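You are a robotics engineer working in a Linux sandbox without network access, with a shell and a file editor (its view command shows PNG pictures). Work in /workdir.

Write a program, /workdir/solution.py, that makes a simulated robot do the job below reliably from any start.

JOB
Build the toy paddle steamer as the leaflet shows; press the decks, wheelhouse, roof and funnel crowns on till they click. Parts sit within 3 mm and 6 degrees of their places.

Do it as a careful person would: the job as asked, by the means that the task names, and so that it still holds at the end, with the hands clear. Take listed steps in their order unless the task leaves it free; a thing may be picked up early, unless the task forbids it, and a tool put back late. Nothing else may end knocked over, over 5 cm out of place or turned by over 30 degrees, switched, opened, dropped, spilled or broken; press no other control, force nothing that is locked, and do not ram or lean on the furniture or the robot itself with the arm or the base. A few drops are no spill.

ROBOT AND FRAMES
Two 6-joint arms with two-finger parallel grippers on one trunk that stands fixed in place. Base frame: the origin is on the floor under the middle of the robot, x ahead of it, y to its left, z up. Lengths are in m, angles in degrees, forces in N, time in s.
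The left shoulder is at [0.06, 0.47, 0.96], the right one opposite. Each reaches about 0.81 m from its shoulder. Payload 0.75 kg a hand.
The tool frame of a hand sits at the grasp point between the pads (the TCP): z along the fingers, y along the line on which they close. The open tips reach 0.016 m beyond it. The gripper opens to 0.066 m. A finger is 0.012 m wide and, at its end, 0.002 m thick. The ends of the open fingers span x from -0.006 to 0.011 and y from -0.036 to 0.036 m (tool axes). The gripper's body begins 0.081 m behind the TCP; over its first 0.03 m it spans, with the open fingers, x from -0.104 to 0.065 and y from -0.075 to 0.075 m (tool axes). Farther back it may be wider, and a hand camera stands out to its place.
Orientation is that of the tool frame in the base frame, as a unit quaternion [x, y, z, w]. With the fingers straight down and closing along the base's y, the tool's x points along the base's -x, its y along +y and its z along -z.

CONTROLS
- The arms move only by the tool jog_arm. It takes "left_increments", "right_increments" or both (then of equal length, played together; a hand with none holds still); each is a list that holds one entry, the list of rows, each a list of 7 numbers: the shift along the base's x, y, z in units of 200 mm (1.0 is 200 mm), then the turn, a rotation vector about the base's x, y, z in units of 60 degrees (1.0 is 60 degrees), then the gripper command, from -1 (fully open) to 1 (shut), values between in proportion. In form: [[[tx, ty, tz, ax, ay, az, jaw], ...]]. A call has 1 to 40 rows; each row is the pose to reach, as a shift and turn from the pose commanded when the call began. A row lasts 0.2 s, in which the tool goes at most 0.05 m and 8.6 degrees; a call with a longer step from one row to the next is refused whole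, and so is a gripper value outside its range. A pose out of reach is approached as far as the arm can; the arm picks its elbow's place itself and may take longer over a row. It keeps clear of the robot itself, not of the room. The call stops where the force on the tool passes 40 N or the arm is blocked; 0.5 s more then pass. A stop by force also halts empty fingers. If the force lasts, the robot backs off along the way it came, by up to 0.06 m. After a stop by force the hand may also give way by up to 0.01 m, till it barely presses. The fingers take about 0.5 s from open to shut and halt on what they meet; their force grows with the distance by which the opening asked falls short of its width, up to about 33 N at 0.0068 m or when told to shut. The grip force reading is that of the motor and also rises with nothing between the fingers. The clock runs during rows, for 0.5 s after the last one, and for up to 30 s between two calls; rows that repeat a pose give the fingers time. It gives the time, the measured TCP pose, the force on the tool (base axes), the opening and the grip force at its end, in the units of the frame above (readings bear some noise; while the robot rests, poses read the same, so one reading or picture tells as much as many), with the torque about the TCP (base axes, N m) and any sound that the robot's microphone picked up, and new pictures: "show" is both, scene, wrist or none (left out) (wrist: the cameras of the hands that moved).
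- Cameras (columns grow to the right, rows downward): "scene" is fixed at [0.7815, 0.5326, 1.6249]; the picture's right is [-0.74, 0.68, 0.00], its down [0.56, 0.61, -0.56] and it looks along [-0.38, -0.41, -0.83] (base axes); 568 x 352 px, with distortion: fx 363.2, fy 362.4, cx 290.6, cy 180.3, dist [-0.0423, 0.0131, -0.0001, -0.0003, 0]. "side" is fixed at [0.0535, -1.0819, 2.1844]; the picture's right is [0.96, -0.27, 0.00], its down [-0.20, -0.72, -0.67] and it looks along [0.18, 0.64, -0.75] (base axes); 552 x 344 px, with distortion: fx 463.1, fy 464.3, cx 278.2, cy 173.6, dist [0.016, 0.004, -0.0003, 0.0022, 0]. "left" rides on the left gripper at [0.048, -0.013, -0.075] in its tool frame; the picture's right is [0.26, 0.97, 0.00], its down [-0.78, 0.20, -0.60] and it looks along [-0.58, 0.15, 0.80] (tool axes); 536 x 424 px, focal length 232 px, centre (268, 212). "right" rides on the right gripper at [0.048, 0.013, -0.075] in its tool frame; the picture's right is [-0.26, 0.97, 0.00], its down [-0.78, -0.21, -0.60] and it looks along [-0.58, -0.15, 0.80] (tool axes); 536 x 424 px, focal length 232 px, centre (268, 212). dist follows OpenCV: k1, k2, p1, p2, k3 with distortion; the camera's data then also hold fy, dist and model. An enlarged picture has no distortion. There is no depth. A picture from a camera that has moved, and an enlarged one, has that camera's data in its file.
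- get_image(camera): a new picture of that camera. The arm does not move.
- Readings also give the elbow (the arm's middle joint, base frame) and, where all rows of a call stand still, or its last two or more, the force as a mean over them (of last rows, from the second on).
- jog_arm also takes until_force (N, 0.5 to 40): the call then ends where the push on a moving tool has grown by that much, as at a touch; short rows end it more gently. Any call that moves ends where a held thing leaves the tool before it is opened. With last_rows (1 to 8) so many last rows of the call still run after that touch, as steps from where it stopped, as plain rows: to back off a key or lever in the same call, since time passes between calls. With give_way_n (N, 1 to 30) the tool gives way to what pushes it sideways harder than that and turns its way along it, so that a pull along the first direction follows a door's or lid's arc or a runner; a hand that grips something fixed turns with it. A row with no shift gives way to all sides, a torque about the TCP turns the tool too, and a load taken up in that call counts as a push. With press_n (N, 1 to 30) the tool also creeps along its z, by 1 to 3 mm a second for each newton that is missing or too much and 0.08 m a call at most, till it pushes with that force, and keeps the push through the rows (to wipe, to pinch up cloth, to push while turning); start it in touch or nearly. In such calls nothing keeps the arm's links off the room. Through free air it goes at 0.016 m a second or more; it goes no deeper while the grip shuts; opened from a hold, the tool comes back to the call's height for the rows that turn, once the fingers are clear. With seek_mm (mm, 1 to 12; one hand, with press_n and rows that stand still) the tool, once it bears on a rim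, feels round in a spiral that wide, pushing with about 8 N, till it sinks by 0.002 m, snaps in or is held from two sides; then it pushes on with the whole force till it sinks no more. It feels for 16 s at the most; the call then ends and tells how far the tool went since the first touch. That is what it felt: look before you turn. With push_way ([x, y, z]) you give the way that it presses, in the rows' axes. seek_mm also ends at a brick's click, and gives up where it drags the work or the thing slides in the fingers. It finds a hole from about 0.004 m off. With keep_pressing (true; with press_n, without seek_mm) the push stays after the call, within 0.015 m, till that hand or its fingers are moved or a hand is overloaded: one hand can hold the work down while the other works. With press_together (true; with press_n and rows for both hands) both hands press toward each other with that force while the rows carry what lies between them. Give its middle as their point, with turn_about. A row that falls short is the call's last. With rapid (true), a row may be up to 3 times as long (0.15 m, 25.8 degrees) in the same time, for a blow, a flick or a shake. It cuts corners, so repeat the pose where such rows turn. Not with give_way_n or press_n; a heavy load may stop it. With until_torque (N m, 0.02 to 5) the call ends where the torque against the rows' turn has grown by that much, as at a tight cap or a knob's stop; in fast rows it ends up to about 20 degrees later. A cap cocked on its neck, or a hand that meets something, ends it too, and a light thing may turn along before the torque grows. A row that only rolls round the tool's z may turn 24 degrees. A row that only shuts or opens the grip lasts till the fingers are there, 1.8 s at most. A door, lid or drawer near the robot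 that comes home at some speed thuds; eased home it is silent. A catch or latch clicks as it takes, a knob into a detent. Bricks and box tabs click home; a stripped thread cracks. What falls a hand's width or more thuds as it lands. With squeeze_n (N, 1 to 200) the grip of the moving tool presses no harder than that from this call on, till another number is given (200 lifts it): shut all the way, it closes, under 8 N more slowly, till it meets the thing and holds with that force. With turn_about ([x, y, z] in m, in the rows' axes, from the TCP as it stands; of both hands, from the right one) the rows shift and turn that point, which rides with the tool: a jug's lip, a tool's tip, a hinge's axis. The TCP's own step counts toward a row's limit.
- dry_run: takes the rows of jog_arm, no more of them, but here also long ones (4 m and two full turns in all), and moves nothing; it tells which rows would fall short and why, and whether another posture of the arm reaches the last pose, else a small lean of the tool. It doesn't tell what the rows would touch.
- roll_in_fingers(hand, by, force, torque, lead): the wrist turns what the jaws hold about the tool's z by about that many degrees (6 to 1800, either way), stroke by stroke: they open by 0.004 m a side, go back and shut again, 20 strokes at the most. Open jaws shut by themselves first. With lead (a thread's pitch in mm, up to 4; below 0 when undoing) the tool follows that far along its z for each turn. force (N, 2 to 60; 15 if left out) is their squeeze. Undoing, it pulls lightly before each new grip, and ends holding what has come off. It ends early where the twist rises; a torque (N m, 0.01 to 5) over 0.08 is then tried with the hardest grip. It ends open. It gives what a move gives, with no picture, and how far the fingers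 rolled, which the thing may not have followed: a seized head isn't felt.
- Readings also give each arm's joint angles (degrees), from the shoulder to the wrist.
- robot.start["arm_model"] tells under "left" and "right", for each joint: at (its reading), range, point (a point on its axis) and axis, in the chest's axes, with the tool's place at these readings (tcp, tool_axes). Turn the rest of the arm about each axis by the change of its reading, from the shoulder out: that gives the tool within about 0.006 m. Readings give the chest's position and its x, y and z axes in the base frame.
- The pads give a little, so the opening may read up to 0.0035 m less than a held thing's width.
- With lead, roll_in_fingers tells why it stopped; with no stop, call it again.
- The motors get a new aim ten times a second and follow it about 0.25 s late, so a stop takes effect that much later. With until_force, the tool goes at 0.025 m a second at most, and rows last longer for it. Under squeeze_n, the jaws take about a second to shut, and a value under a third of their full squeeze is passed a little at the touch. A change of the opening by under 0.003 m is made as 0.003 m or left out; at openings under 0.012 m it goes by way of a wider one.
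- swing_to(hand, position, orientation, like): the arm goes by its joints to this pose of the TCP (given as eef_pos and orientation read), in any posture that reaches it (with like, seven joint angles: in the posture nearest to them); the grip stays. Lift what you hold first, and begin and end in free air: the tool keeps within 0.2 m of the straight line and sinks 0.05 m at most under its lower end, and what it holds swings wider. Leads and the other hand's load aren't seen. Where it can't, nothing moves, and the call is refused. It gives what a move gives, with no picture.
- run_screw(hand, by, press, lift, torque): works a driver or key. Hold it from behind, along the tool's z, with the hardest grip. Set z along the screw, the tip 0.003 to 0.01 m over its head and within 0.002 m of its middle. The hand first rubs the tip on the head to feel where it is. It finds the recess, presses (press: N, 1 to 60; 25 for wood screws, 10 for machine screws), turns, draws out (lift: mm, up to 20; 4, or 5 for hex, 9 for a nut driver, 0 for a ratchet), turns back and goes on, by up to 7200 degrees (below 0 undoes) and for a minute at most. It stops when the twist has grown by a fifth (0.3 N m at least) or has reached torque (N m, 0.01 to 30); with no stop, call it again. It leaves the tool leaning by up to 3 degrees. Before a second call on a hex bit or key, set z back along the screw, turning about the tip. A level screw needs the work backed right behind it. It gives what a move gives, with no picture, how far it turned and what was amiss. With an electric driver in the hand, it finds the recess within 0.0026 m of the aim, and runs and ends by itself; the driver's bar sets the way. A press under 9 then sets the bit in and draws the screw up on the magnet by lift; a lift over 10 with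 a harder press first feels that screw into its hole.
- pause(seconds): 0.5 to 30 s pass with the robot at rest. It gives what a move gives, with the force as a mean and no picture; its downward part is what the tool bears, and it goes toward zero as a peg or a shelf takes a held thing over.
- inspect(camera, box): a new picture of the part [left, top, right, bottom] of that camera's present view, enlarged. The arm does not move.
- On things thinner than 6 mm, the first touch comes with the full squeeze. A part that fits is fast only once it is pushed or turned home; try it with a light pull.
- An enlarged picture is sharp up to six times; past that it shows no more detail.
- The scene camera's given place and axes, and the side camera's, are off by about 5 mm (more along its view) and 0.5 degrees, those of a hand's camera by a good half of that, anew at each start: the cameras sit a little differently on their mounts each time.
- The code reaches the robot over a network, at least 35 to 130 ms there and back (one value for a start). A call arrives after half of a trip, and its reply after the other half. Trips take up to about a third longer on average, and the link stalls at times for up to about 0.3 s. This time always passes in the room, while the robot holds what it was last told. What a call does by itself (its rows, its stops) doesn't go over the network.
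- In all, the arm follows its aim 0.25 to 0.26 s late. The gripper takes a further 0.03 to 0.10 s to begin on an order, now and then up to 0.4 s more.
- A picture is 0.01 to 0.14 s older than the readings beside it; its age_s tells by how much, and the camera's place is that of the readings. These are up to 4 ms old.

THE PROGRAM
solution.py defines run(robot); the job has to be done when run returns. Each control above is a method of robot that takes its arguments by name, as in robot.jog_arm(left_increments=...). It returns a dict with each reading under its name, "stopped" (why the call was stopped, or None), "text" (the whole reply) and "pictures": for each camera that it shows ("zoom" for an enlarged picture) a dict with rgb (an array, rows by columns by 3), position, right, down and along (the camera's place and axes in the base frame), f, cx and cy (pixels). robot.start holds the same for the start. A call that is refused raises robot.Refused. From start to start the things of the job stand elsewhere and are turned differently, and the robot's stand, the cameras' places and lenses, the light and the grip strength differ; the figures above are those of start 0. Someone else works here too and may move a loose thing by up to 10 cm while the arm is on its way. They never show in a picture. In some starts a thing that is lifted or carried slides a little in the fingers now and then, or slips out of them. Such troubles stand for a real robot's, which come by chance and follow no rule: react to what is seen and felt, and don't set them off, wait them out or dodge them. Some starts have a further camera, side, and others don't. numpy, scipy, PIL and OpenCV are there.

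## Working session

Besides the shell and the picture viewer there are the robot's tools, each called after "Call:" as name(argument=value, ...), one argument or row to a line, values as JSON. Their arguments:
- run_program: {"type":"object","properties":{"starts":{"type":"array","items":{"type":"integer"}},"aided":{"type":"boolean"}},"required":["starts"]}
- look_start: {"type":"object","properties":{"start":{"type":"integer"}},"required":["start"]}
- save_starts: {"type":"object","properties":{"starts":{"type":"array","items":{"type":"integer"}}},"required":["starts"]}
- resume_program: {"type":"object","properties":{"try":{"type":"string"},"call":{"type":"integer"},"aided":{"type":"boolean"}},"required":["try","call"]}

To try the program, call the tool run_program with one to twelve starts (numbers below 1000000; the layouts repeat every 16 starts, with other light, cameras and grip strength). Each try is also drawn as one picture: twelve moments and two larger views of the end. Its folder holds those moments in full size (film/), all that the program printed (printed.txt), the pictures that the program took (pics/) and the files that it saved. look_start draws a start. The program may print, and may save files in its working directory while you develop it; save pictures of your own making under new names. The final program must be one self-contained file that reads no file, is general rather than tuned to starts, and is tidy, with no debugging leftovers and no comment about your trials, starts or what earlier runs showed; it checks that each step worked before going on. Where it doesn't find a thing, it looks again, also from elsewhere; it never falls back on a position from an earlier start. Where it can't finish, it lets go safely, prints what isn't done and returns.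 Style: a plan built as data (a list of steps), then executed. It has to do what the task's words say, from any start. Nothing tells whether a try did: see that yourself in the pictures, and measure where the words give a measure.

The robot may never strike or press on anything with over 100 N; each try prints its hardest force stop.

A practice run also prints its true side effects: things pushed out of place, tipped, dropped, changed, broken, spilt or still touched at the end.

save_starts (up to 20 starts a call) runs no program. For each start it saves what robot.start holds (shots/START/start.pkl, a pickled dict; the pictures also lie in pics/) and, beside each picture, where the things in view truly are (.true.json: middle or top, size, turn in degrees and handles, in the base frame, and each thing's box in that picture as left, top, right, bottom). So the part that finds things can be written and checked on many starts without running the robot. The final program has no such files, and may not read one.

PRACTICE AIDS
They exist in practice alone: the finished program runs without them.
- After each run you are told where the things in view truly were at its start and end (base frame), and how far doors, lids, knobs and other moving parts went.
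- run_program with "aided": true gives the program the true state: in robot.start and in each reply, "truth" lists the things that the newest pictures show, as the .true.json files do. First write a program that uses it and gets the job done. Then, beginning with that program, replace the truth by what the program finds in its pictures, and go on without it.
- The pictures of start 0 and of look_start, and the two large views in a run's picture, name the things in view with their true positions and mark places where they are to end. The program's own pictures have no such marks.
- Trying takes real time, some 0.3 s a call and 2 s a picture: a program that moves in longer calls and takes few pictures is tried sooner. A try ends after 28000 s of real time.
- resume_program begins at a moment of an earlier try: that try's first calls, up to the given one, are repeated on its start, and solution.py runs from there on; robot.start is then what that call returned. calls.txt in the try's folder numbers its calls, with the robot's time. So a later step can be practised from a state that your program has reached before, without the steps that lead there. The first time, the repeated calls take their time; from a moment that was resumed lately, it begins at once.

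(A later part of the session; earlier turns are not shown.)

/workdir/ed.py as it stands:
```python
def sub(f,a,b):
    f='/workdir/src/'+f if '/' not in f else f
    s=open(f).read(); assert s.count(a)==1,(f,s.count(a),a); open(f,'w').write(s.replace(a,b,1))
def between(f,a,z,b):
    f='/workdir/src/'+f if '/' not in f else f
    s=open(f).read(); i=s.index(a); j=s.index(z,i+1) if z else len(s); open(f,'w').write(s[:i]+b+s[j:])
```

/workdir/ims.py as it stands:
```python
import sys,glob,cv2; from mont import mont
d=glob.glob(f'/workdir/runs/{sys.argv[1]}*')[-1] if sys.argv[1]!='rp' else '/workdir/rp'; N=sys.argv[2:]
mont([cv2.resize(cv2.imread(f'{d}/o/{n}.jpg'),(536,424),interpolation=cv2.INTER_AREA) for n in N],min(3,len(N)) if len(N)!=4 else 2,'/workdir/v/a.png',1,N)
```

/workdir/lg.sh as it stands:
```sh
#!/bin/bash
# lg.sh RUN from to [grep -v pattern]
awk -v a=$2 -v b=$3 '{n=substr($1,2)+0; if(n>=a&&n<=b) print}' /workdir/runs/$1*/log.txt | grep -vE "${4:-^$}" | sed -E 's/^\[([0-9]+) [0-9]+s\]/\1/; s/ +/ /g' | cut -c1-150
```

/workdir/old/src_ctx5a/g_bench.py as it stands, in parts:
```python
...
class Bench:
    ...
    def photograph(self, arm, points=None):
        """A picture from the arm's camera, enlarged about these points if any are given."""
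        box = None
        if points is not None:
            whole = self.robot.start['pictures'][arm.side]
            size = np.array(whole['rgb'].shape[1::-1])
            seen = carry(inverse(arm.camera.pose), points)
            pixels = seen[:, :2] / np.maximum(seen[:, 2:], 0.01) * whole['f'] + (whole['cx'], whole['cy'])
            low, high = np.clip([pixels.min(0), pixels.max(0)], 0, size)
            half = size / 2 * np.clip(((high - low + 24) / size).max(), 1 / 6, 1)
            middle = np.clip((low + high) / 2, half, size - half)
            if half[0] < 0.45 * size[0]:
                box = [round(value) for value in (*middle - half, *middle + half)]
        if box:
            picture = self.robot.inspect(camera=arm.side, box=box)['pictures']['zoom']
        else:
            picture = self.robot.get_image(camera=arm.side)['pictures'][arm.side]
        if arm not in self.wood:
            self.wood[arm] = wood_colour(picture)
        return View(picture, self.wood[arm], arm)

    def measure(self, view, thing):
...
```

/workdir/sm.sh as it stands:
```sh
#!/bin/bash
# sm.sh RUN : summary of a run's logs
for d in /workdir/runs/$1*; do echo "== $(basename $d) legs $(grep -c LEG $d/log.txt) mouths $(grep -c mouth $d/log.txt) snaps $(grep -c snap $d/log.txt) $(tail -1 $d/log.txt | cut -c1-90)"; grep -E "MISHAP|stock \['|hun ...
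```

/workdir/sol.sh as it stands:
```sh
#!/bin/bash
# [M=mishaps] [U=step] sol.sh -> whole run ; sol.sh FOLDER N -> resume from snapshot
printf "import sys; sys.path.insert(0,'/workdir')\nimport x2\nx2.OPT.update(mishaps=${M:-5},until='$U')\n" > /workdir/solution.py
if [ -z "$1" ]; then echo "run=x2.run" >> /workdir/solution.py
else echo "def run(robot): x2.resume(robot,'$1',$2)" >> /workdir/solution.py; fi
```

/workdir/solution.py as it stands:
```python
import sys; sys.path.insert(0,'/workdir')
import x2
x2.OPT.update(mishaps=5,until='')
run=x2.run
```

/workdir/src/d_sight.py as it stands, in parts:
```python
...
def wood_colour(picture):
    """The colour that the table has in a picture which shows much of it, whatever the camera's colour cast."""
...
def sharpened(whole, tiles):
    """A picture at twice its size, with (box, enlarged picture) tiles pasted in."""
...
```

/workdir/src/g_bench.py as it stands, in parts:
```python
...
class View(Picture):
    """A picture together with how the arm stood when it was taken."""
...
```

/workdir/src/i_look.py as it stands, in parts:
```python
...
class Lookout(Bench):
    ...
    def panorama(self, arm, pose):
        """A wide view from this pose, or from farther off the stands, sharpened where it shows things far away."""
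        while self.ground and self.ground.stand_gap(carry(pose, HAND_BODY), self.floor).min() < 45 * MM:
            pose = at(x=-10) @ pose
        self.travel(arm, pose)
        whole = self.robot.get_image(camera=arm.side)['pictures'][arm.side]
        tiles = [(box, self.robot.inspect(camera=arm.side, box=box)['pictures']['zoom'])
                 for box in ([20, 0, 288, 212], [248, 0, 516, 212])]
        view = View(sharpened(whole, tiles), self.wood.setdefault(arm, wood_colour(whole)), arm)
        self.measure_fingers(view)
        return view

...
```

```bash
cd /workdir && python - <<'E'
from ed import *
sub('i_look.py','''        view = View(sharpened(whole, tiles), self.wood.setdefault(arm, wood_colour(whole)), arm)
''','''        if arm not in self.wood:
            self.wood[arm] = wood_colour(whole)
        view = View(sharpened(whole, tiles), self.wood[arm], arm)
''')
E
./sm.sh 049 12; grep -n "LEG" runs/049_start100/log.txt | tail -2 | cut -c1-150; ./lg.sh 049_start100 795 830 | tail -22; grep "adopt flag" runs/049_start100/log.txt
```

```text
== 049_start100 legs 23 mouths 23 snaps 6 [820 947s] MISHAP the flag is not where it was
[210 248s] MISHAP stopped in row 4 (left hand): the held thing left the tool; the commanded pose is now the measured one
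[231 262s] hunt []
[820 947s] MISHAP the flag is not where it was
== 049_start128 legs 25 mouths 25 snaps 7 [855 954s] PLACED flag flag [-0.5 -0.2  1. ] [-0.1 -0.3  0. ]
[620 711s] MISHAP the crown is not where it was
[640 721s] hunt []
== 049_start141 legs 27 mouths 24 snaps 6 [929 1031s] PLACED flag flag [0.5 0.2 0.9] [-0.3  0.   0.3]
[149 182s] MISHAP stopped in row 27 (left hand): the held thing left the tool; the commanded pose is now the measured one
[170 195s] hunt []
[407 460s] MISHAP stopped in row 6 (left hand): the held thing left the tool; the commanded pose is now the measured one
[428 475s] hunt []
[440 494s] MISHAP stopped in row 14 (left hand): the held thing left the tool; the commanded pose is now the measured one
[461 506s] hunt []
== 049_start146 legs 24 mouths 24 snaps 6 [821 926s] PLACED flag flag [0.2 0.2 1.6] [-0.2  0.2 -0.8]
== 049_start156 legs 24 mouths 24 snaps 6 [822 942s] PLACED flag flag [ 0.5 -0.   0.7] [-0.5  0.2  1. ]
842:[779 893s] LEG life ring -> life ring left cost 7.8 tilt 9/10 skew 0 pinch [0. 0. 6.] spare [16. 16.] [0.47 0.21] [ 0.25 -0.07] real 1043 cpu 106 
872:[809 923s] LEG flag -> table left cost 57.1 tilt 34/6 skew 0 pinch [0. 0. 9.] spare [ 6. 16.] [0.61 0.29] [0.35 0.14] real 1086 cpu 118 rss 759
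801 look hull 0.88 d0.4/0.1; life ring 0.78 d0.2/0.3
801 down 9.5 [ 0.1 0.6 10.2] F [-1.8, 5.0, 1.2] 
803 look hull 0.91 d0.3/0.0; life ring 0.82 d0.1/0.1
803 down 5.8 [0.6 1.3 9.3] F [-0.4, 0.5, 3.2] 
804 push 8 [ 0.2 -1.3 4.1] F [-1.6, 3.6, 1.3] 
806 JUMP hull 0.94>0.29
806 look hull 0.94 d0.9/0.3; life ring 0.77 d0.0/0.1
806 down 2.0 [ 0.4 0.6 -0.3] F [-0.5, 0.8, 0.3] 
809 look hull 0.94 d0.5/0.2; life ring 0.76 d0.7/1.4
809 PLACED life ring life ring [ 0.3 0.5 -0.2] [1.3 0.4 0.4]
809 LEG flag -> table left cost 57.1 tilt 34/6 skew 0 pinch [0. 0. 9.] spare [ 6. 16.] [0.61 0.29] [0.35 0.14] real 1086 cpu 118 rss 759
811 look flag 0.94 d0.9/0.4
812 approach 17 2 [ 0.7 -1.1 1.9] 
813 look flag 0.98 d0.8/0.1
814 approach 11 2 [2. 0.6 4. ] 
815 approach 11 0.7 [0.8 0.6 1.5] 
816 approach 0 2 [-0.3 -0.7 1.9] 
817 approach 0 0.7 [ 1. -0.1 1.9] 
818 approach 0 0 [-0. -1. 0.2] 
819 approach 0 0 [ 0.4 -0.4 0.4] 
820 look flag 0.29 d0.3/0.1
820 MISHAP the flag is not where it was
[67 50s] adopt flag 0 least 0.58 [0.55 0.43 0.55 0.45] [0.622 0.297 0.735] [0. 0. 1.]
[67 50s] adopt flag 1 least 0.58 [0.54 0.44 0.47 0.54] [0.625 0.298 0.731] [0. 0. 1.]
[67 50s] adopt flag 1 least 0.58 [0.41 0.31 0.35 0.3 ] [0.618 0.297 0.742] [0. 0. 1.]
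[67 50s] adopt flag 0 least 0.58 [0.35 0.27 0.25 0.29] [0.622 0.286 0.736] [0. 0. 1.]
[67 50s] adopt flag 1 least 0.58 [0.36 0.35 0.22 0.28] [0.623 0.288 0.734] [0. 0. 1.]
[67 50s] adopt flag 1 least 0.58 [0.36 0.28 0.27 0.29] [0.617 0.292 0.74 ] [0. 0. 1.]
[67 50s] adopt flag 0 least 0.58 [0.49 0.56 0.44 0.53] [0.613 0.295 0.745] [0. 0. 1.]
[67 50s] adopt flag 0 least 0.58 [0.45 0.45 0.42 0.36] [0.617 0.297 0.742] [0. 0. 1.]
[67 50s] adopt flag 0 least 0.58 [0.49 0.62 0.6  0.61] [0.635 0.297 0.74 ] [ 0.2  -0.98 -0.01]
[67 50s] adopt flag 1 least 0.58 [0.47 0.46 0.44 0.57] [0.625 0.3   0.734] [ 0.18 -0.    0.98]
[67 50s] adopt flag 1 least 0.58 [0.21 0.2  0.27 0.25] [0.616 0.273 0.74 ] [-0.18 -0.98  0.  ]
[67 50s] adopt flag 1 least 0.58 [0.24 0.18 0.22 0.22] [0.625 0.271 0.752] [-0.18 -0.   -0.98]
[67 50s] adopt flag 1 least 0.58 [0.44 0.46 0.44 0.54] [0.625 0.296 0.733] [-0.03 -0.    1.  ]
[67 50s] adopt flag 1 least 0.58 [0.66 0.55 0.5  0.48] [0.618 0.298 0.739] [-0.03  1.    0.01]
[67 50s] adopt flag 1 least 0.58 [0.22 0.23 0.26 0.19] [0.619 0.272 0.751] [ 0.03 -0.   -1.  ]
[67 50s] adopt flag 1 least 0.58 [0.17 0.21 0.19 0.11] [0.628 0.269 0.739] [ 0.03  1.   -0.  ]
[67 50s] adopt flag 1 least 0.58 [0.41 0.48 0.48 0.42] [0.626 0.297 0.733] [-0.   -0.02  1.  ]
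[67 50s] adopt flag 1 least 0.58 [0.63 0.44 0.42 0.44] [0.619 0.299 0.74 ] [-0.02  1.    0.03]
[67 50s] adopt flag 1 least 0.58 [0.2  0.19 0.23 0.24] [0.613 0.276 0.751] [ 0.   -0.02 -1.  ]
[67 50s] adopt flag 1 least 0.58 [0.31 0.18 0.14 0.22] [0.621 0.271 0.74 ] [ 0.    1.   -0.02]
[67 50s] adopt flag 0 least 0.58 [0.26 0.65 0.52 0.27] [0.622 0.305 0.74 ] [ 0.19 -0.98  0.02]
[67 50s] adopt flag 1 least 0.58 [0.41 0.31 0.35 0.34] [0.622 0.294 0.734] [0.2  0.01 0.98]
[67 50s] adopt flag 1 least 0.58 [0.34 0.25 0.22 0.09] [0.65  0.292 0.739] [-0.2  -0.98 -0.01]
[67 50s] adopt flag 1 least 0.58 [0.14 0.16 0.14 0.16] [0.649 0.301 0.752] [-0.2   0.01 -0.98]
[67 50s] adopt flag 1 least 0.58 [0.32 0.72 0.33 0.33] [0.628 0.304 0.74 ] [ 0.17 -0.98  0.01]
[67 50s] adopt flag 1 least 0.58 [0.6  0.4  0.35 0.4 ] [0.623 0.297 0.734] [0.18 0.   0.98]
[67 50s] adopt flag 1 least 0.58 [0.35 0.4  0.12 0.24] [0.647 0.284 0.74 ] [-0.17 -0.98 -0.  ]
[67 50s] adopt flag 1 least 0.58 [0.2  0.17 0.19 0.15] [0.65  0.292 0.752] [-0.17  0.   -0.98]
[67 50s] adopt flag 1 least 0.58 [0.41 0.29 0.37 0.48] [0.616 0.293 0.74 ] [ 0.18 -0.98 -0.01]
[67 50s] adopt flag 1 least 0.58 [0.31 0.37 0.34 0.33] [0.624 0.29  0.734] [ 0.18 -0.01  0.98]
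[67 50s] adopt flag 1 least 0.58 [0.16 0.17 0.31 0.1 ] [0.638 0.315 0.74 ] [-0.18 -0.98  0.01]
[67 50s] adopt flag 0 least 0.58 [0.12 0.16 0.17 0.16] [0.63  0.318 0.752] [-0.18 -0.01 -0.98]
[67 50s] adopt flag 0 least 0.58 [0.51 0.41 0.39 0.36] [0.624 0.297 0.733] [-0.02 -0.    1.  ]
[67 50s] adopt flag 1 least 0.58 [0.49 0.36 0.27 0.26] [0.626 0.306 0.74 ] [-0.02  1.    0.  ]
[67 50s] adopt flag 1 least 0.58 [0.37 0.24 0.28 0.37] [0.6   0.3   0.751] [ 0.02 -0.   -1.  ]
[67 50s] adopt flag 1 least 0.58 [0.18 0.2  0.16 0.22] [0.598 0.291 0.74 ] [ 0.02  1.   -0.  ]
[67 50s] adopt flag 0 least 0.58 [0.64 0.87 0.83 0.62] [0.631 0.296 0.748] [ 0.43 -0.77 -0.47]
[67 50s] adopt flag 1 least 0.58 [0.64 0.52 0.55 0.44] [0.622 0.3   0.736] [0.32 0.24 0.92]
[67 50s] adopt flag 1 least 0.58 [0.23 0.24 0.31 0.37] [0.615 0.273 0.739] [-0.32 -0.95  0.03]
[67 50s] adopt flag 1 least 0.58 [0.27 0.36 0.26 0.22] [0.624 0.271 0.752] [-0.32 -0.03 -0.95]
[67 50s] adopt flag 1 least 0.58 [0.87 0.93 0.86 0.79] [0.616 0.298 0.738] [0.28 0.78 0.56]
[67 50s] adopt flag 1 least 0.87 [0.65 0.57 0.49 0.48] [0.614 0.295 0.75 ] [ 0.34  0.9  -0.28]
[67 50s] adopt flag 1 least 0.87 [0.38 0.55 0.57 0.5 ] [0.629 0.272 0.75 ] [-0.22  0.62 -0.75]
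[67 50s] adopt flag 1 least 0.87 [0.42 0.31 0.21 0.33] [0.63  0.274 0.737] [-0.22  0.75  0.62]
[67 50s] adopt flag 1 least 0.87 [0.8  0.84 0.83 0.66] [0.631 0.296 0.749] [ 0.25 -0.8  -0.54]
[67 50s] adopt flag 1 least 0.87 [0.48 0.47 0.42 0.38] [0.63  0.298 0.737] [ 0.08 -0.71  0.7 ]
[67 50s] adopt flag 1 least 0.87 [0.32 0.34 0.44 0.43] [0.614 0.274 0.737] [-0.08 -0.7   0.71]
[67 50s] adopt flag 1 least 0.87 [0.43 0.42 0.26 0.34] [0.614 0.273 0.75 ] [-0.08 -0.71 -0.7 ]
[67 50s] adopt flag 1 least 0.87 [0.89 0.85 0.72 0.85] [0.63  0.296 0.749] [ 0.29 -0.78 -0.56]
[67 50s] adopt flag 1 least 0.87 [0.53 0.39 0.27 0.39] [0.629 0.301 0.739] [ 0.35 -0.71  0.61]
[67 50s] adopt flag 1 least 0.87 [0.47 0.53 0.37 0.69] [0.618 0.281 0.737] [-0.15 -0.59  0.79]
[67 50s] adopt flag 1 least 0.87 [0.34 0.28 0.39 0.28] [0.62  0.271 0.748] [-0.35 -0.71 -0.61]
[67 50s] adopt flag 1 least 0.87 [0.79 0.67 0.72 0.71] [0.63  0.296 0.75 ] [ 0.33 -0.71 -0.62]
[67 50s] adopt flag 1 least 0.87 [0.38 0.38 0.59 0.3 ] [0.631 0.3   0.741] [ 0.37 -0.85  0.38]
[67 50s] adopt flag 1 least 0.87 [0.24 0.5  0.51 0.39] [0.625 0.28  0.73 ] [-0.54 -0.41  0.73]
[67 50s] adopt flag 1 least 0.87 [0.3  0.39 0.38 0.33] [0.625 0.272 0.739] [-0.54 -0.73 -0.41]
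[67 50s] adopt flag 1 least 0.87 [0.89 0.84 0.75 0.76] [0.63  0.296 0.749] [ 0.35 -0.75 -0.56]
[67 50s] adopt flag 1 least 0.87 [0.34 0.49 0.36 0.36] [0.626 0.305 0.742] [ 0.68 -0.71  0.2 ]
[67 50s] adopt flag 1 least 0.87 [0.75 0.35 0.19 0.41] [0.632 0.287 0.726] [-0.63 -0.15  0.77]
[67 50s] adopt flag 1 least 0.87 [0.32 0.47 0.45 0.38] [0.636 0.279 0.731] [-0.68 -0.71 -0.2 ]
[67 50s] adopt flag 1 least 0.87 [0.72 0.69 0.6  0.65] [0.63  0.296 0.75 ] [-0.37 -0.59 -0.72]
[67 50s] adopt flag 1 least 0.87 [0.32 0.33 0.4  0.37] [0.626 0.291 0.739] [-0.42 -0.72  0.55]
[67 50s] adopt flag 1 least 0.87 [0.73 0.13 0.55 0.25] [0.606 0.282 0.745] [ 0.49 -0.33  0.81]
[67 50s] adopt flag 1 least 0.87 [0.37 0.36 0.61 0.3 ] [0.608 0.291 0.757] [ 0.17 -0.85 -0.5 ]
[67 50s] adopt flag 1 least 0.87 [0.87 0.52 0.62 0.79] [0.616 0.299 0.738] [-0.37  0.77  0.52]
[67 50s] adopt flag 1 least 0.87 [0.4  0.56 0.49 0.36] [0.62  0.301 0.75 ] [-0.21  0.56 -0.8 ]
[67 50s] adopt flag 1 least 0.87 [0.5  0.36 0.36 0.52] [0.623 0.273 0.747] [ 0.21  0.8  -0.56]
[67 50s] adopt flag 1 least 0.87 [0.34 0.43 0.34 0.41] [0.62  0.271 0.735] [0.21 0.56 0.8 ]
[67 50s] adopt flag 1 least 0.87 [0.4  0.41 0.45 0.75] [0.621 0.286 0.741] [0.5  0.78 0.38]
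[67 50s] adopt flag 1 least 0.87 [0.61 0.73 0.62 0.31] [0.629 0.295 0.75 ] [ 0.43  0.45 -0.78]
[67 50s] adopt flag 1 least 0.87 [0.25 0.35 0.57 0.37] [0.639 0.311 0.745] [-0.37  0.83 -0.42]
[67 50s] adopt flag 1 least 0.87 [0.8  0.61 0.54 0.6 ] [0.626 0.301 0.731] [-0.03  0.64  0.77]
[67 50s] adopt flag 1 least 0.87 [0.72 0.66 0.72 0.45] [0.631 0.297 0.748] [-0.23 -0.85 -0.48]
[67 50s] adopt flag 1 least 0.87 [0.55 0.56 0.5  0.54] [0.625 0.297 0.737] [-0.06 -0.27  0.96]
[67 50s] adopt flag 1 least 0.87 [0.56 0.57 0.23 0.47] [0.609 0.275 0.741] [ 0.06 -0.96  0.27]
[67 50s] adopt flag 1 least 0.87 [0.43 0.41 0.25 0.28] [0.615 0.274 0.754] [ 0.06 -0.27 -0.96]
[67 50s] adopt flag 1 least 0.87 [0.44 0.3  0.4  0.37] [0.624 0.287 0.737] [-0.48 -0.76  0.45]
[67 50s] adopt flag 1 least 0.87 [0.74 0.77 0.61 0.47] [0.621 0.298 0.735] [-0.41  0.39  0.83]
[67 50s] adopt flag 1 least 0.87 [0.73 0.54 0.37 0.49] [0.61  0.3   0.755] [ 0.36 -0.86 -0.36]
[67 50s] adopt flag 1 least 0.87 [0.75 0.33 0.19 0.63] [0.616 0.288 0.758] [ 0.38  0.71 -0.59]
[67 50s] adopt flag 1 least 0.87 [0.62 0.32 0.24 0.31] [0.616 0.303 0.749] [-0.72  0.68 -0.1 ]
[67 50s] adopt flag 1 least 0.87 [0.7  0.46 0.53 0.54] [0.624 0.29  0.758] [-0.47 -0.65 -0.6 ]
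[67 50s] adopt flag 1 least 0.87 [0.75 0.19 0.39 0.4 ] [0.602 0.281 0.755] [0.66 0.65 0.38]
[67 50s] adopt flag 1 least 0.87 [0.55 0.84 0.3  0.48] [0.603 0.284 0.755] [ 0.66 -0.36  0.66]
[67 50s] adopt flag 1 least 0.87 [0.65 0.35 0.55 0.42] [0.619 0.302 0.747] [ 0.28 -0.9  -0.32]
[67 50s] adopt flag 1 least 0.87 [0.71 0.44 0.6  0.65] [0.618 0.299 0.738] [ 0.41 -0.42  0.81]
[67 50s] adopt flag 1 least 0.87 [0.58 0.3  0.38 0.25] [0.64  0.29  0.733] [-0.18 -0.93  0.33]
[67 50s] adopt flag 1 least 0.87 [0.77 0.58 0.55 0.47] [0.637 0.296 0.746] [-0.29 -0.5  -0.82]
[67 50s] adopt flag 1 least 0.87 [0.42 0.55 0.34 0.4 ] [0.619 0.286 0.742] [0.49 0.85 0.21]
[67 50s] adopt flag 1 least 0.87 [0.65 0.52 0.61 0.47] [0.624 0.293 0.752] [ 0.39  0.36 -0.85]
[67 50s] adopt flag 1 least 0.87 [0.6  0.34 0.31 0.22] [0.641 0.302 0.737] [-0.14  0.96 -0.25]
[67 50s] adopt flag 1 least 0.87 [0.73 0.51 0.68 0.37] [0.631 0.296 0.727] [-0.66  0.06  0.74]
[67 50s] adopt flag 1 least 0.87 [0.32 0.46 0.45 0.45] [0.62  0.302 0.745] [ 0.45 -0.87 -0.22]
[67 50s] adopt flag 1 least 0.87 [0.69 0.75 0.65 0.87] [0.618 0.297 0.738] [ 0.67 -0.03  0.74]
[67 50s] adopt flag 1 least 0.87 [0.54 0.46 0.4  0.38] [0.644 0.291 0.734] [-0.45 -0.87  0.22]
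[67 50s] adopt flag 1 least 0.87 [0.78 0.64 0.61 0.21] [0.641 0.295 0.742] [-0.23 -0.55 -0.8 ]
[67 50s] adopt flag 1 least 0.87 [0.38 0.54 0.52 0.49] [0.62  0.302 0.746] [ 0.49 -0.84 -0.23]
[67 50s] adopt flag 1 least 0.87 [0.62 0.76 0.68 0.78] [0.617 0.297 0.738] [ 0.64 -0.31  0.71]
[67 50s] adopt flag 1 least 0.87 [0.6  0.27 0.44 0.33] [0.642 0.29  0.731] [-0.4  -0.85  0.34]
[67 50s] adopt flag 1 least 0.87 [0.78 0.63 0.65 0.48] [0.64  0.296 0.744] [-0.56 -0.33 -0.76]
[67 50s] adopt flag 1 least 0.87 [0.62 0.45 0.36 0.31] [0.624 0.304 0.741] [ 0.59 -0.8   0.13]
[67 50s] adopt flag 1 least 0.87 [0.64 0.79 0.64 0.69] [0.618 0.298 0.737] [0.67 0.01 0.74]
[67 50s] adopt flag 1 least 0.87 [0.42 0.33 0.37 0.51] [0.643 0.283 0.73 ] [-0.54 -0.84 -0.06]
[67 50s] adopt flag 1 least 0.87 [0.75 0.42 0.41 0.68] [0.641 0.295 0.743] [-0.53 -0.05 -0.85]
[67 50s] adopt flag 1 least 0.87 [0.59 0.3  0.5  0.18] [0.614 0.303 0.747] [-0.19 -0.97 -0.13]
[67 50s] adopt flag 1 least 0.87 [0.39 0.52 0.49 0.48] [0.616 0.294 0.739] [ 0.25 -0.16  0.95]
[67 50s] adopt flag 1 least 0.87 [0.33 0.34 0.32 0.26] [0.644 0.293 0.743] [-0.25 -0.95  0.16]
[67 50s] adopt flag 1 least 0.87 [0.55 0.16 0.18 0.74] [0.633 0.297 0.75 ] [-0.28 -0.33 -0.9 ]
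[67 50s] adopt flag 1 least 0.87 [0.3  0.6  0.29 0.27] [0.624 0.304 0.74 ] [-0.58  0.81 -0.04]
[67 50s] adopt flag 1 least 0.87 [0.55 0.86 0.67 0.6 ] [0.631 0.296 0.75 ] [-0.68 -0.1  -0.73]
[67 50s] adopt flag 1 least 0.87 [0.63 0.35 0.44 0.64] [0.612 0.286 0.752] [0.85 0.52 0.  ]
[67 50s] adopt flag 1 least 0.87 [0.78 0.83 0.53 0.44] [0.609 0.295 0.744] [ 0.63 -0.16  0.76]
[67 50s] adopt flag 1 least 0.87 [0.53 0.61 0.43 0.55] [0.62  0.296 0.735] [-0.55 -0.12  0.83]
[67 50s] adopt flag 1 least 0.87 [0.42 0.36 0.41 0.32] [0.625 0.301 0.738] [-0.45  0.82  0.37]
[67 50s] adopt flag 1 least 0.87 [0.66 0.57 0.74 0.42] [0.62  0.303 0.758] [ 0.56 -0.4  -0.72]
[67 50s] adopt flag 1 least 0.87 [0.36 0.4  0.52 0.13] [0.602 0.291 0.75 ] [ 0.45  0.82 -0.37]
[67 50s] adopt flag 1 least 0.87 [0.5  0.36 0.49 0.54] [0.606 0.289 0.758] [-0.45  0.67 -0.59]
[67 50s] adopt flag 1 least 0.87 [0.87 0.42 0.23 0.32] [0.617 0.282 0.766] [ 0.19 -0.75 -0.63]
[67 50s] adopt flag 1 least 0.87 [0.5  0.64 0.17 0.1 ] [0.607 0.269 0.759] [0.8  0.3  0.52]
[67 50s] adopt flag 1 least 0.87 [0.41 0.3  0.2  0.18] [0.594 0.264 0.751] [ 0.45 -0.59  0.67]
[67 50s] adopt flag 1 least 0.87 [0.5  0.43 0.55 0.54] [0.622 0.289 0.75 ] [-0.24 -0.97  0.05]
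[67 50s] adopt flag 1 least 0.87 [0.59 0.51 0.41 0.33] [0.611 0.296 0.745] [0.   0.25 0.97]
[67 50s] adopt flag 1 least 0.87 [0.42 0.35 0.42 0.35] [0.593 0.28  0.753] [ 0.24 -0.97 -0.05]
[67 50s] adopt flag 1 least 0.87 [0.34 0.3  0.15 0.16] [0.602 0.276 0.763] [ 0.24  0.05 -0.97]
[67 50s] adopt flag 1 least 0.87 [0.86 0.51 0.31 0.48] [0.618 0.283 0.765] [ 0.16 -0.74 -0.65]
[67 50s] adopt flag 1 least 0.87 [0.43 0.38 0.52 0.46] [0.616 0.284 0.75 ] [-0.16 -0.63  0.76]
[67 50s] adopt flag 1 least 0.87 [0.41 0.53 0.38 0.18] [0.597 0.263 0.751] [ 0.16 -0.76  0.63]
[67 50s] adopt flag 1 least 0.87 [0.48 0.49 0.25 0.17] [0.599 0.265 0.764] [ 0.16 -0.63 -0.76]
[67 50s] adopt flag 1 least 0.87 [0.51 0.46 0.07 0.39] [0.616 0.28  0.758] [-0.15 -0.97  0.17]
[67 50s] adopt flag 1 least 0.87 [0.5  0.6  0.09 0.17] [0.609 0.286 0.757] [-0.1   0.22  0.97]
[67 50s] adopt flag 1 least 0.87 [0.28 0.21 0.14 0.17] [0.593 0.26  0.761] [ 0.15 -0.97 -0.17]
[67 50s] adopt flag 1 least 0.87 [0.35 0.12 0.12 0.16] [0.603 0.258 0.77 ] [ 0.15  0.17 -0.97]
```

```bash
cd /workdir && python ims.py 049_start100 813 820; grep -E "heard" runs/049_start128/log.txt | cut -c1-110; ./sol.sh 049_start100 809
```

```text
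[296 358s]   push 28 [2.4 3.  0.2] F [4.9, -5.5, 22.8] {'heard': 'snap'}
[525 603s]   push 28 [-6.   3.2 -0.3] F [7.3, 9.8, 22.3] {'heard': 'snap'}
[614 702s]   push 22 [-3.3  2.9 -1.1] F [5.0, 4.8, 17.9] {'heard': 'snap'}
[670 755s]   push 28 [-6.1  3.6 -1.4] F [2.8, 4.9, 21.3] {'heard': 'pop, snap'}
[671 756s]   push 3 [-6.2  3.5 -0.5] F [-1.1, -0.7, 4.7] {'heard': 'snap'}
[702 787s]   push 15 [-1.8  1.7  0.3] F [0.6, 0.3, 10.6] {'heard': 'pop'}
[703 789s]   push 3 [-1.5  1.5  0.5] F [1.4, 2.4, 4.4] {'heard': 'snap'}
[734 821s]   push 28 [-7.6  5.1 -1.6] F [5.4, 6.2, 22.2] {'heard': 'snap'}
```

View /workdir/v/a.png

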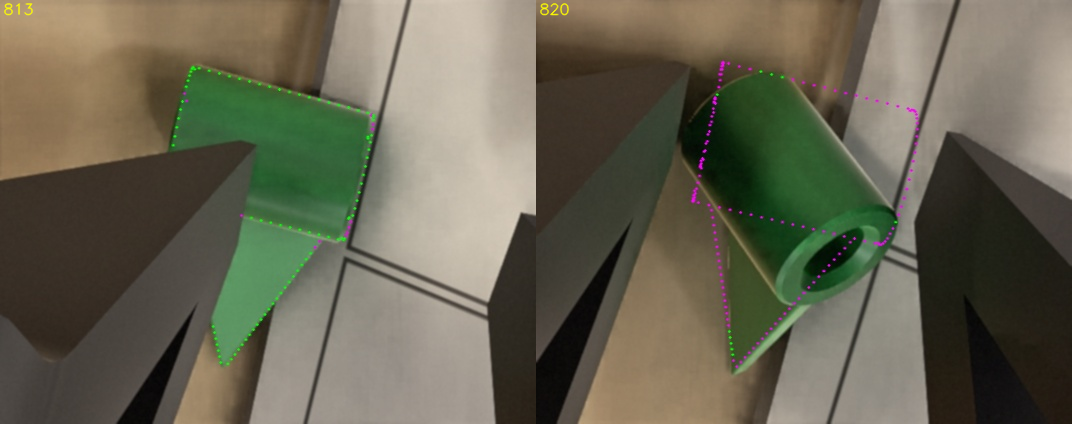

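Call:
resume_program(
  try="049_start100",
  call=809,
)

```text
start 100: the program ran to its end; ended at 1070 s after 110 calls; force stops 0; side effects: none; picture: runs/050_start100/film.png
truly, at the start (base frame, m): boat hull middle [0.482, 0.016, 0.759], turned -100.0 degrees; ballast bar middle [0.332, 0.173, 0.742], turned -124.0 degrees; clockwork motor middle [0.335, 0.368, 0.745], turned -32.0 degrees; paddle wheel middle [0.34, 0.015, 0.759], turned -98.0 degrees; deck pillar middle [0.309, 0.286, 0.755], turned 171.0 degrees; deck pillar middle [0.423, 0.161, 0.755], turned -148.0 degrees; deck pillar middle [0.342, 0.114, 0.755], turned 26.0 degrees; deck pillar middle [0.37, 0.07, 0.755], turned -110.0 degrees; boat funnel middle [0.503, -0.165, 0.757], turned 164.0 degrees; boat funnel middle [0.449, -0.174, 0.757], turned 77.0 degrees; boat saloon middle [0.394, 0.422, 0.748], turned 172.0 degrees; boat mast middle [0.471, 0.345, 0.786], turned -94.0 degrees; boat flag middle [0.62, 0.285, 0.742], turned 93.0 degrees; life ring middle [0.463, 0.215, 0.764], turned -94.0 degrees; main deck middle [0.556, 0.26, 0.744], turned -99.0 degrees; funnel crown middle [0.269, -0.325, 0.742], turned -143.0 degrees
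truly, at the end (base frame, m): boat hull middle [0.356, -0.015, 0.759], turned -152.0 degrees; ballast bar middle [0.328, -0.03, 0.746], turned 28.0 degrees; paddle wheel middle [0.465, 0.045, 0.763], turned 28.0 degrees; deck pillar middle [0.304, -0.021, 0.784], turned -24.0 degrees; deck pillar middle [0.407, 0.035, 0.784], turned -100.0 degrees; deck pillar middle [0.426, 0.002, 0.784], turned -3.0 degrees; deck pillar middle [0.322, -0.054, 0.784], turned 163.0 degrees; boat funnel middle [0.367, -0.008, 0.827], turned 176.0 degrees; boat funnel middle [0.397, 0.008, 0.827], turned 151.0 degrees; boat saloon middle [0.365, -0.009, 0.784], turned -152.0 degrees; boat mast middle [0.275, -0.058, 0.804], turned -65.0 degrees; boat flag middle [0.286, -0.052, 0.842], turned -151.0 degrees; life ring middle [0.252, -0.071, 0.775], turned -144.0 degrees; main deck middle [0.36, -0.012, 0.772], turned -152.0 degrees; funnel crown middle [0.367, -0.008, 0.848], turned 95.0 degrees; funnel crown middle [0.397, 0.008, 0.848], turned -139.0 degrees
```

```bash
cd /workdir && ./lg.sh 049_start128 585 740 "approach|look|adopt|inhand|grip|JUMP" | cut -c1-130; grep -l "pop" runs/*/log.txt; grep -h "'pop" runs/0[34]*/log.txt | cut -c1-120
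```

```text
585 push 15 [-2.1 1.2 -0.9] F [5.0, 6.3, 11.7] 
586 push 3 [-2.8 1.6 -0.3] F [0.7, 0.2, 2.0] 
589 PLACED forward funnel funnel [-0.4 0.3 -0.3] [ 0.2 -0.3 0. ]
589 LEG wheelhouse -> wheelhouse right cost 10.2 tilt 25/25 skew 0 pinch [ 0. -0. 12.] spare [16. 16.] [ 0.45 -0.28] [0.45 0.05] r
609 mouth [0.2 0.4 6.6]
610 down 3.3 [0.2 0.1 2.1] F [0.5, 0.7, 0.8] 
611 down 0.0 [0.6 0. 0.6] F [0.7, 1.2, 3.2] 
612 push 8 [-0.3 0.5 0.3] F [1.0, 0.5, 6.3] 
613 push 15 [-0.8 1.2 0.1] F [5.2, 5.0, 12.4] 
614 push 22 [-3.3 2.9 -1.1] F [5.0, 4.8, 17.9] {'heard': 'snap'}
615 push 3 [-3.9 2.9 -0.7] F [-1.3, -1.2, 2.0] 
618 PLACED wheelhouse wheelhouse [ 0.2 -0.1 -0.2] [ 0.3 -0.1 -0.3]
618 LEG crown -> aft crown right cost 6.5 tilt 10/10 skew 0 pinch [-0. 0. 5.] spare [16. 16.] [ 0.57 -0.36] [ 0.43 -0.02] real 819
620 MISHAP the crown is not where it was
640 hunt []
640 LEG crown -> aft crown right cost 7.4 tilt 15/15 skew 0 pinch [-0. 0. 5.] spare [16. 16.] [ 0.51 -0.39] [ 0.43 -0.02] real 832
664 mouth [ 0.3 -0.4 8.4]
665 down 4.2 [ 0.2 -0.3 4.4] F [-0.9, 0.1, 0.9] 
666 down 0.0 [ 0.1 -0.3 1.6] F [-0.6, -1.5, 0.2] 
667 push 8 [-1.1 0.4 1. ] F [-0.1, 1.0, 5.4] 
668 push 15 [-1.7 1.3 0.9] F [2.7, 2.9, 12.5] 
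669 push 22 [-3.2 1.8 0.6] F [5.5, 6.5, 16.6] 
670 push 28 [-6.1 3.6 -1.4] F [2.8, 4.9, 21.3] {'heard': 'pop, snap'}
671 push 3 [-6.2 3.5 -0.5] F [-1.1, -0.7, 4.7] {'heard': 'snap'}
674 PLACED aft crown crown [ 0.6 -0.3 -0.1] [0.8 1.4 0.1]
674 LEG crown -> forward crown right cost 8.0 tilt 15/15 skew 0 pinch [-0. -0. 5.] spare [16. 16.] [ 0.36 -0.04] [0.43 0.01] real 
698 mouth [-0.5 -0.8 8.2]
699 down 4.1 [0.4 0.1 5.4] F [0.1, 0.3, 1.1] 
700 down 0.0 [ 0.7 -0.1 1.5] F [-0.8, -0.1, 0.1] 
701 push 8 [0. 0.2 0.7] F [2.3, 1.8, 6.9] 
702 push 15 [-1.8 1.7 0.3] F [0.6, 0.3, 10.6] {'heard': 'pop'}
703 push 3 [-1.5 1.5 0.5] F [1.4, 2.4, 4.4] {'heard': 'snap'}
706 PLACED forward crown crown [ 0.7 -0.3 1.2] [ 1. 1.4 -0.1]
706 LEG roof -> roof right cost 10.9 tilt 20/20 skew 0 pinch [ 0. 0. 15.] spare [16. 16.] [ 0.54 -0.27] [0.44 0.05] real 926 cpu 8
727 mouth [-0.2 0. 8.2]
728 down 4.1 [0.6 1. 3.8] F [0.3, 1.1, 0.8] 
729 down 0.0 [1.4 0.3 3.4] F [0.3, -0.6, 2.0] 
730 push 8 [-0.3 0.8 0. ] F [1.9, 1.9, 6.2] 
731 push 8 [-0.7 1.3 -0. ] F [2.3, 2.5, 6.0] 
732 push 15 [-2.2 1.8 -0.1] F [1.6, 3.6, 12.0] 
733 push 22 [-4.8 3.5 -0.6] F [5.7, 7.5, 17.4] 
734 push 28 [-7.6 5.1 -1.6] F [5.4, 6.2, 22.2] {'heard': 'snap'}
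735 push 3 [-9. 5.6 -1.1] F [-2.4, -3.1, -0.5] 
738 PLACED roof roof [ 0.4 -0.1 -0.4] [ 0.3 0.5 -0.3]
738 LEG mast -> mast left cost 5.3 tilt 5/5 skew 0 pinch [-0. 0. 58.] spare [16. 16.] [0.36 0.39] [0.45 0.1 ] real 992 cpu 91 rss 
runs/042_start21/log.txt
runs/049_start128/log.txt
[670 755s]   push 28 [-6.1  3.6 -1.4] F [2.8, 4.9, 21.3] {'heard': 'pop, snap'}
[702 787s]   push 15 [-1.8  1.7  0.3] F [0.6, 0.3, 10.6] {'heard': 'pop'}
```

```bash
cd /workdir && ls runs/049_start128/o | sort -n | awk -F. '$1>655 && $1<742 {printf "%s ",$1}'; python ims.py 049_start128 674 706 738
```

```text
656 659 674 676 678 682 685 687 689 693 706 708 710 714 717 719 721 725 738 741 
```

View /workdir/v/a.png

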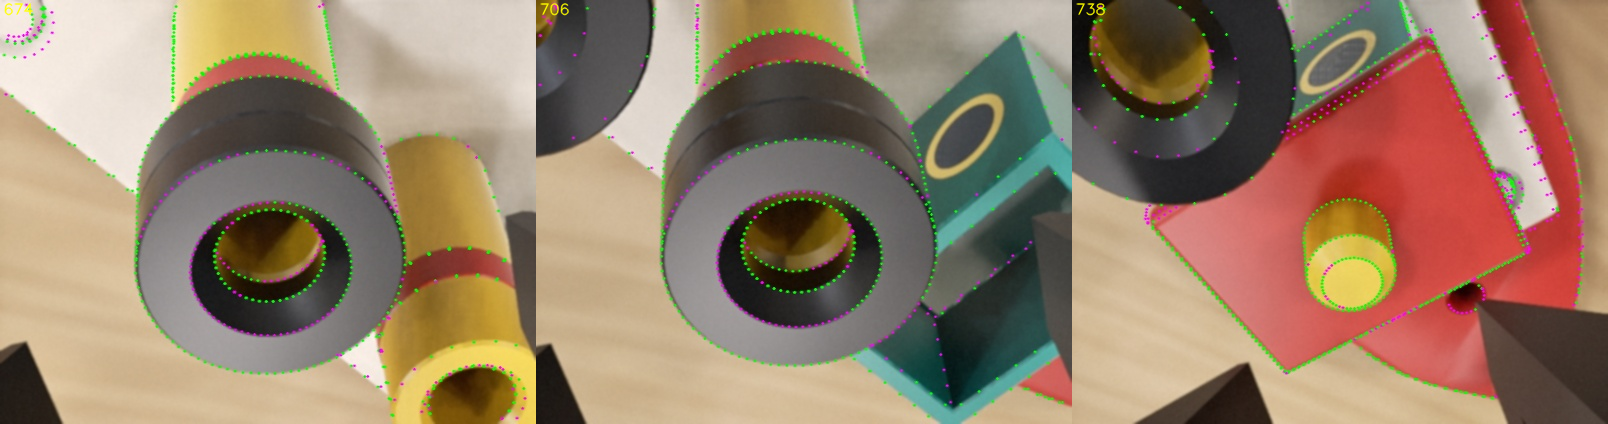

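```bash
cd /workdir && cp -r src old/src_ctx10a && wc -l src/*.py && cat src/f_arm.py
```

```text
    94 src/a_geom.py
   178 src/b_solids.py
   209 src/c_parts.py
   267 src/d_sight.py
   158 src/e_belief.py
   159 src/f_arm.py
   261 src/g2_search.py
   136 src/g_bench.py
   412 src/h_plan.py
   194 src/i_look.py
   413 src/j_work.py
  2481 total
from e_belief import *


# ---------------------------------------------------------------- driving an arm

STIFFNESS = np.array([43, 265, 227, 78, 37, 10.4])              # of the joints, N m per radian
PLAY = np.array([0.27, 0.74, 0.39, 0.05, 0.08, 0.26]) * DEG     # how far a joint trails its command
JITTER = np.array([0.06, 0.14, 0.18, 0.13, 0.2, 0.3]) * DEG     # and how much that scatters
PINCH = np.array([3.1, 0, 15.5]) * MM                           # where the fingertips hold, in the tool
WIDEST = 66 * MM
STEADY = dict(give_way_n=30)                                    # the arm tracks small steps best this way


@functools.cache
def finger_pair(gap):
    """The fingers in the tool's frame, this many millimetres apart."""
    tip = (17.2, -1.9, 8.2, 0.06, 1.66), (-40, -21.9, 19.3, 5.5, 27.2)
    root = (-39.9, -22, 23, 5.5, 27), (-48, -26, 28, 6.3, 28), (-57, -27, 29, 7, 28), (-82, -21, 22, 7.5, 28)
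    return Shape(*[
        Solid('black', Loft([[(x, sign * (y + gap / 2), z) for x, y in ((x0, y0), (x1, y0), (x1, y1), (x0, y1))]
                             for z, x0, x1, y0, y1 in levels]), exact=levels is tip)
        for levels in (tip, root) for sign in (1, -1)])


def sag(angles):
    """How far its own weight turns each joint from its command."""
    upper = LINKS[1, 0] * math.cos(angles[1]) + LINKS[1, 2] * math.sin(angles[1])
    fore = LINKS[2, 0] * math.cos(angles[1] + angles[2])
    torque = -2.5 * forward(angles)[1][2] + (0, 15 * upper + 4.5 * fore, 4.5 * fore, 0, 0, 0)
    return torque / STIFFNESS


def stride(twists):
    """How long a move counts as: by its shift or, if that tells more, by its turn."""
    return np.maximum(length(twists[..., :3]), 0.3 * length(twists[..., 3:]))


class Mishap(Exception):
    """Something did not go as planned; the step may be tried again."""


class Arm:
    def __init__(self, robot, belief, side):
        self.robot, self.side = robot, side
        self.shoulder = Node(belief, None, frame(SHOULDERS[side]), spread(7, 4, 4, 0.4, 0.4, 0))
        self.linkage = Linkage(belief, self.shoulder)
        self.tool = Node(belief, self.linkage, at(), spread(0, 0, 0, 0, 0, 0))
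        self.read(robot.start)
        mount = inverse(self.reading) @ camera_pose(robot.start['pictures'][side])
        self.camera = Node(belief, self.tool, mount, spread(2.5, 2.5, 3, 0.2, 0.2, 0.2))
        self.mountings = []
        self.command = self.angles - sag(self.angles)
        self.gap = WIDEST
        self.load = None
        self.sounds = []

    def read(self, reply):
        self.reply, self.opening = reply, reply[f'{self.side}_opening']
        self.touching = reply[f'{self.side}_contact_force'][2] > 6.5
        self.locate(frame(reply[f'{self.side}_eef_pos'], Rotation.from_quat(reply[f'{self.side}_orientation']).as_matrix()))

    def read_picture(self, picture):
        """The arm may have settled since its last reading; a picture's camera pose tells where."""
        self.mountings.append(twist_between(self.camera.base, inverse(self.reading) @ camera_pose(picture)))
        self.locate(camera_pose(picture) @ inverse(nudged(self.camera.base, np.median(self.mountings, 0))))

    def locate(self, reading):
        self.reading, self.angles = reading, joints_for(shifted(reading, -SHOULDERS[self.side]))
        self.suppose(self.angles)

    def suppose(self, angles):
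        """Set the arm's model to these joint readings."""
        travel = length(angles - self.linkage.angles)
        if travel:
            self.tool.fade(min(travel / (20 * DEG), 1), spread(0.3, 0.3, 0.3, 0.1, 0.1, 0.1))
            self.tool.loosen(spread(0.1, 0.1, 0.1, 0.04, 0.04, 0.04))
            self.linkage.angles = angles

    def angles_for(self, poses):
        """The joint readings at which the tool truly has these poses."""
        return joints_for(inverse(self.shoulder.pose) @ poses) - self.linkage.offsets

    def pose_at(self, angles):
        return self.shoulder.pose @ forward(angles + self.linkage.offsets)[0]

    @property
    def fingers(self):
        return finger_pair(round(self.opening / MM * 2) / 2)

    @property
    def clicked(self):
        """Whether a part was heard to snap home, and not to pop off again."""
        return bool(self.sounds) and self.sounds[-1] != 'pop'

    def send(self, commands, **options):
        """Command the joints through these angles, one row each."""
        steps = []
        for before, after in zip([self.command] + commands, commands):
            count = 1 + int(stride(twist_between(forward(before)[0], forward(after)[0])) / (43 * MM))
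            steps += list(np.linspace(before, after, count + 1)[1:])
        for first in range(0, len(steps), 40):
            origin, rows = forward(self.command)[0], []
            for command in steps[first:first + 40]:
                twist = twist_between(origin, forward(command)[0])
                rows.append([*twist[:3] / 0.2, *twist[3:] / (60 * DEG), 1 - 2 * self.gap / WIDEST])
            try:
                self.read(self.robot.jog_arm(**{f'{self.side}_increments': [np.array(rows).tolist()]}, **options))
            except self.robot.Refused as refusal:
                raise Mishap(str(refusal)) from refusal
            self.command = steps[first:first + 40][-1]
            self.sounds += re.findall('snap|click|pop', str(self.reply.get('heard')))
            if self.reply['stopped']:
                self.command = self.angles - sag(self.angles) / 2
                raise Mishap(self.reply['stopped'])

    def follow(self, path, speed=0.16, free=True, **options):
        """Take the joints along a path of angles, allowing for their sag and play.

        Where a move through free air ends tells how far the supposed command has drifted.
        """
        path = np.array([self.angles, *path])
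        if np.isnan(path).any():
            raise Mishap('a place is out of reach')
        poses = [forward(angles)[0] for angles in path]
        twists = np.array([twist_between(*pair) for pair in zip(poses, poses[1:])])
        rows = np.r_[0, np.cumsum(stride(twists)) / (0.2 * speed)]
        count = math.ceil(rows[-1] + 0.5)
        times = np.minimum(np.arange(1, count + 1) / (count - 0.5), 1) * rows[-1]
        commands, before = [], self.angles
        lean = np.clip((self.command - self.angles + sag(self.angles)) / PLAY, -0.99, 0.99)
        for angles in np.stack([np.interp(times, rows, column) for column in path.T], 1):
            moving = abs(angles - before) > JITTER / 2
            lean, before = np.where(moving, np.sign(angles - before), lean), np.where(moving, angles, before)
            commands.append(angles - sag(angles) + lean * PLAY)
        self.send(commands + commands[-1:], **options)
        if free:
            lead = self.command - self.angles + sag(self.angles)
            expected = np.where(abs(lean) == 1, lean * PLAY, lead.clip(-PLAY, PLAY))
            self.command = self.command - (lead - expected) * (0.8 if count > 4 else 0.5)

    def slide(self, pose, speed=0.1, free=True):
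        """Take the tool straight to a pose."""
        start = self.pose_at(self.angles)
        twist = twist_between(start, pose @ inverse(self.tool.local))
        count = 1 + int(stride(twist) / (8 * MM))
        self.follow([self.angles_for(nudged(start, twist * (k + 1) / count)) for k in range(count)],
                    speed, free, **STEADY)

    def grip(self, gap, **options):
        self.gap = gap
        self.send([self.command], **STEADY, **options)

    def press(self, force):
        """Bear down at the fingertips with this force; the robot may cut it short."""
        rates = in_axes(self.shoulder.pose[:3, :3]) @ self.linkage.solved()[1]
        torque = -force * (lever(self.tool.pose[:3, :3] @ PINCH) @ rates)[2]
        goal = self.angles - sag(self.angles) + torque / STIFFNESS
        with contextlib.suppress(Mishap):
            self.send(list(np.linspace(self.command, goal, 4)[1:]))
```

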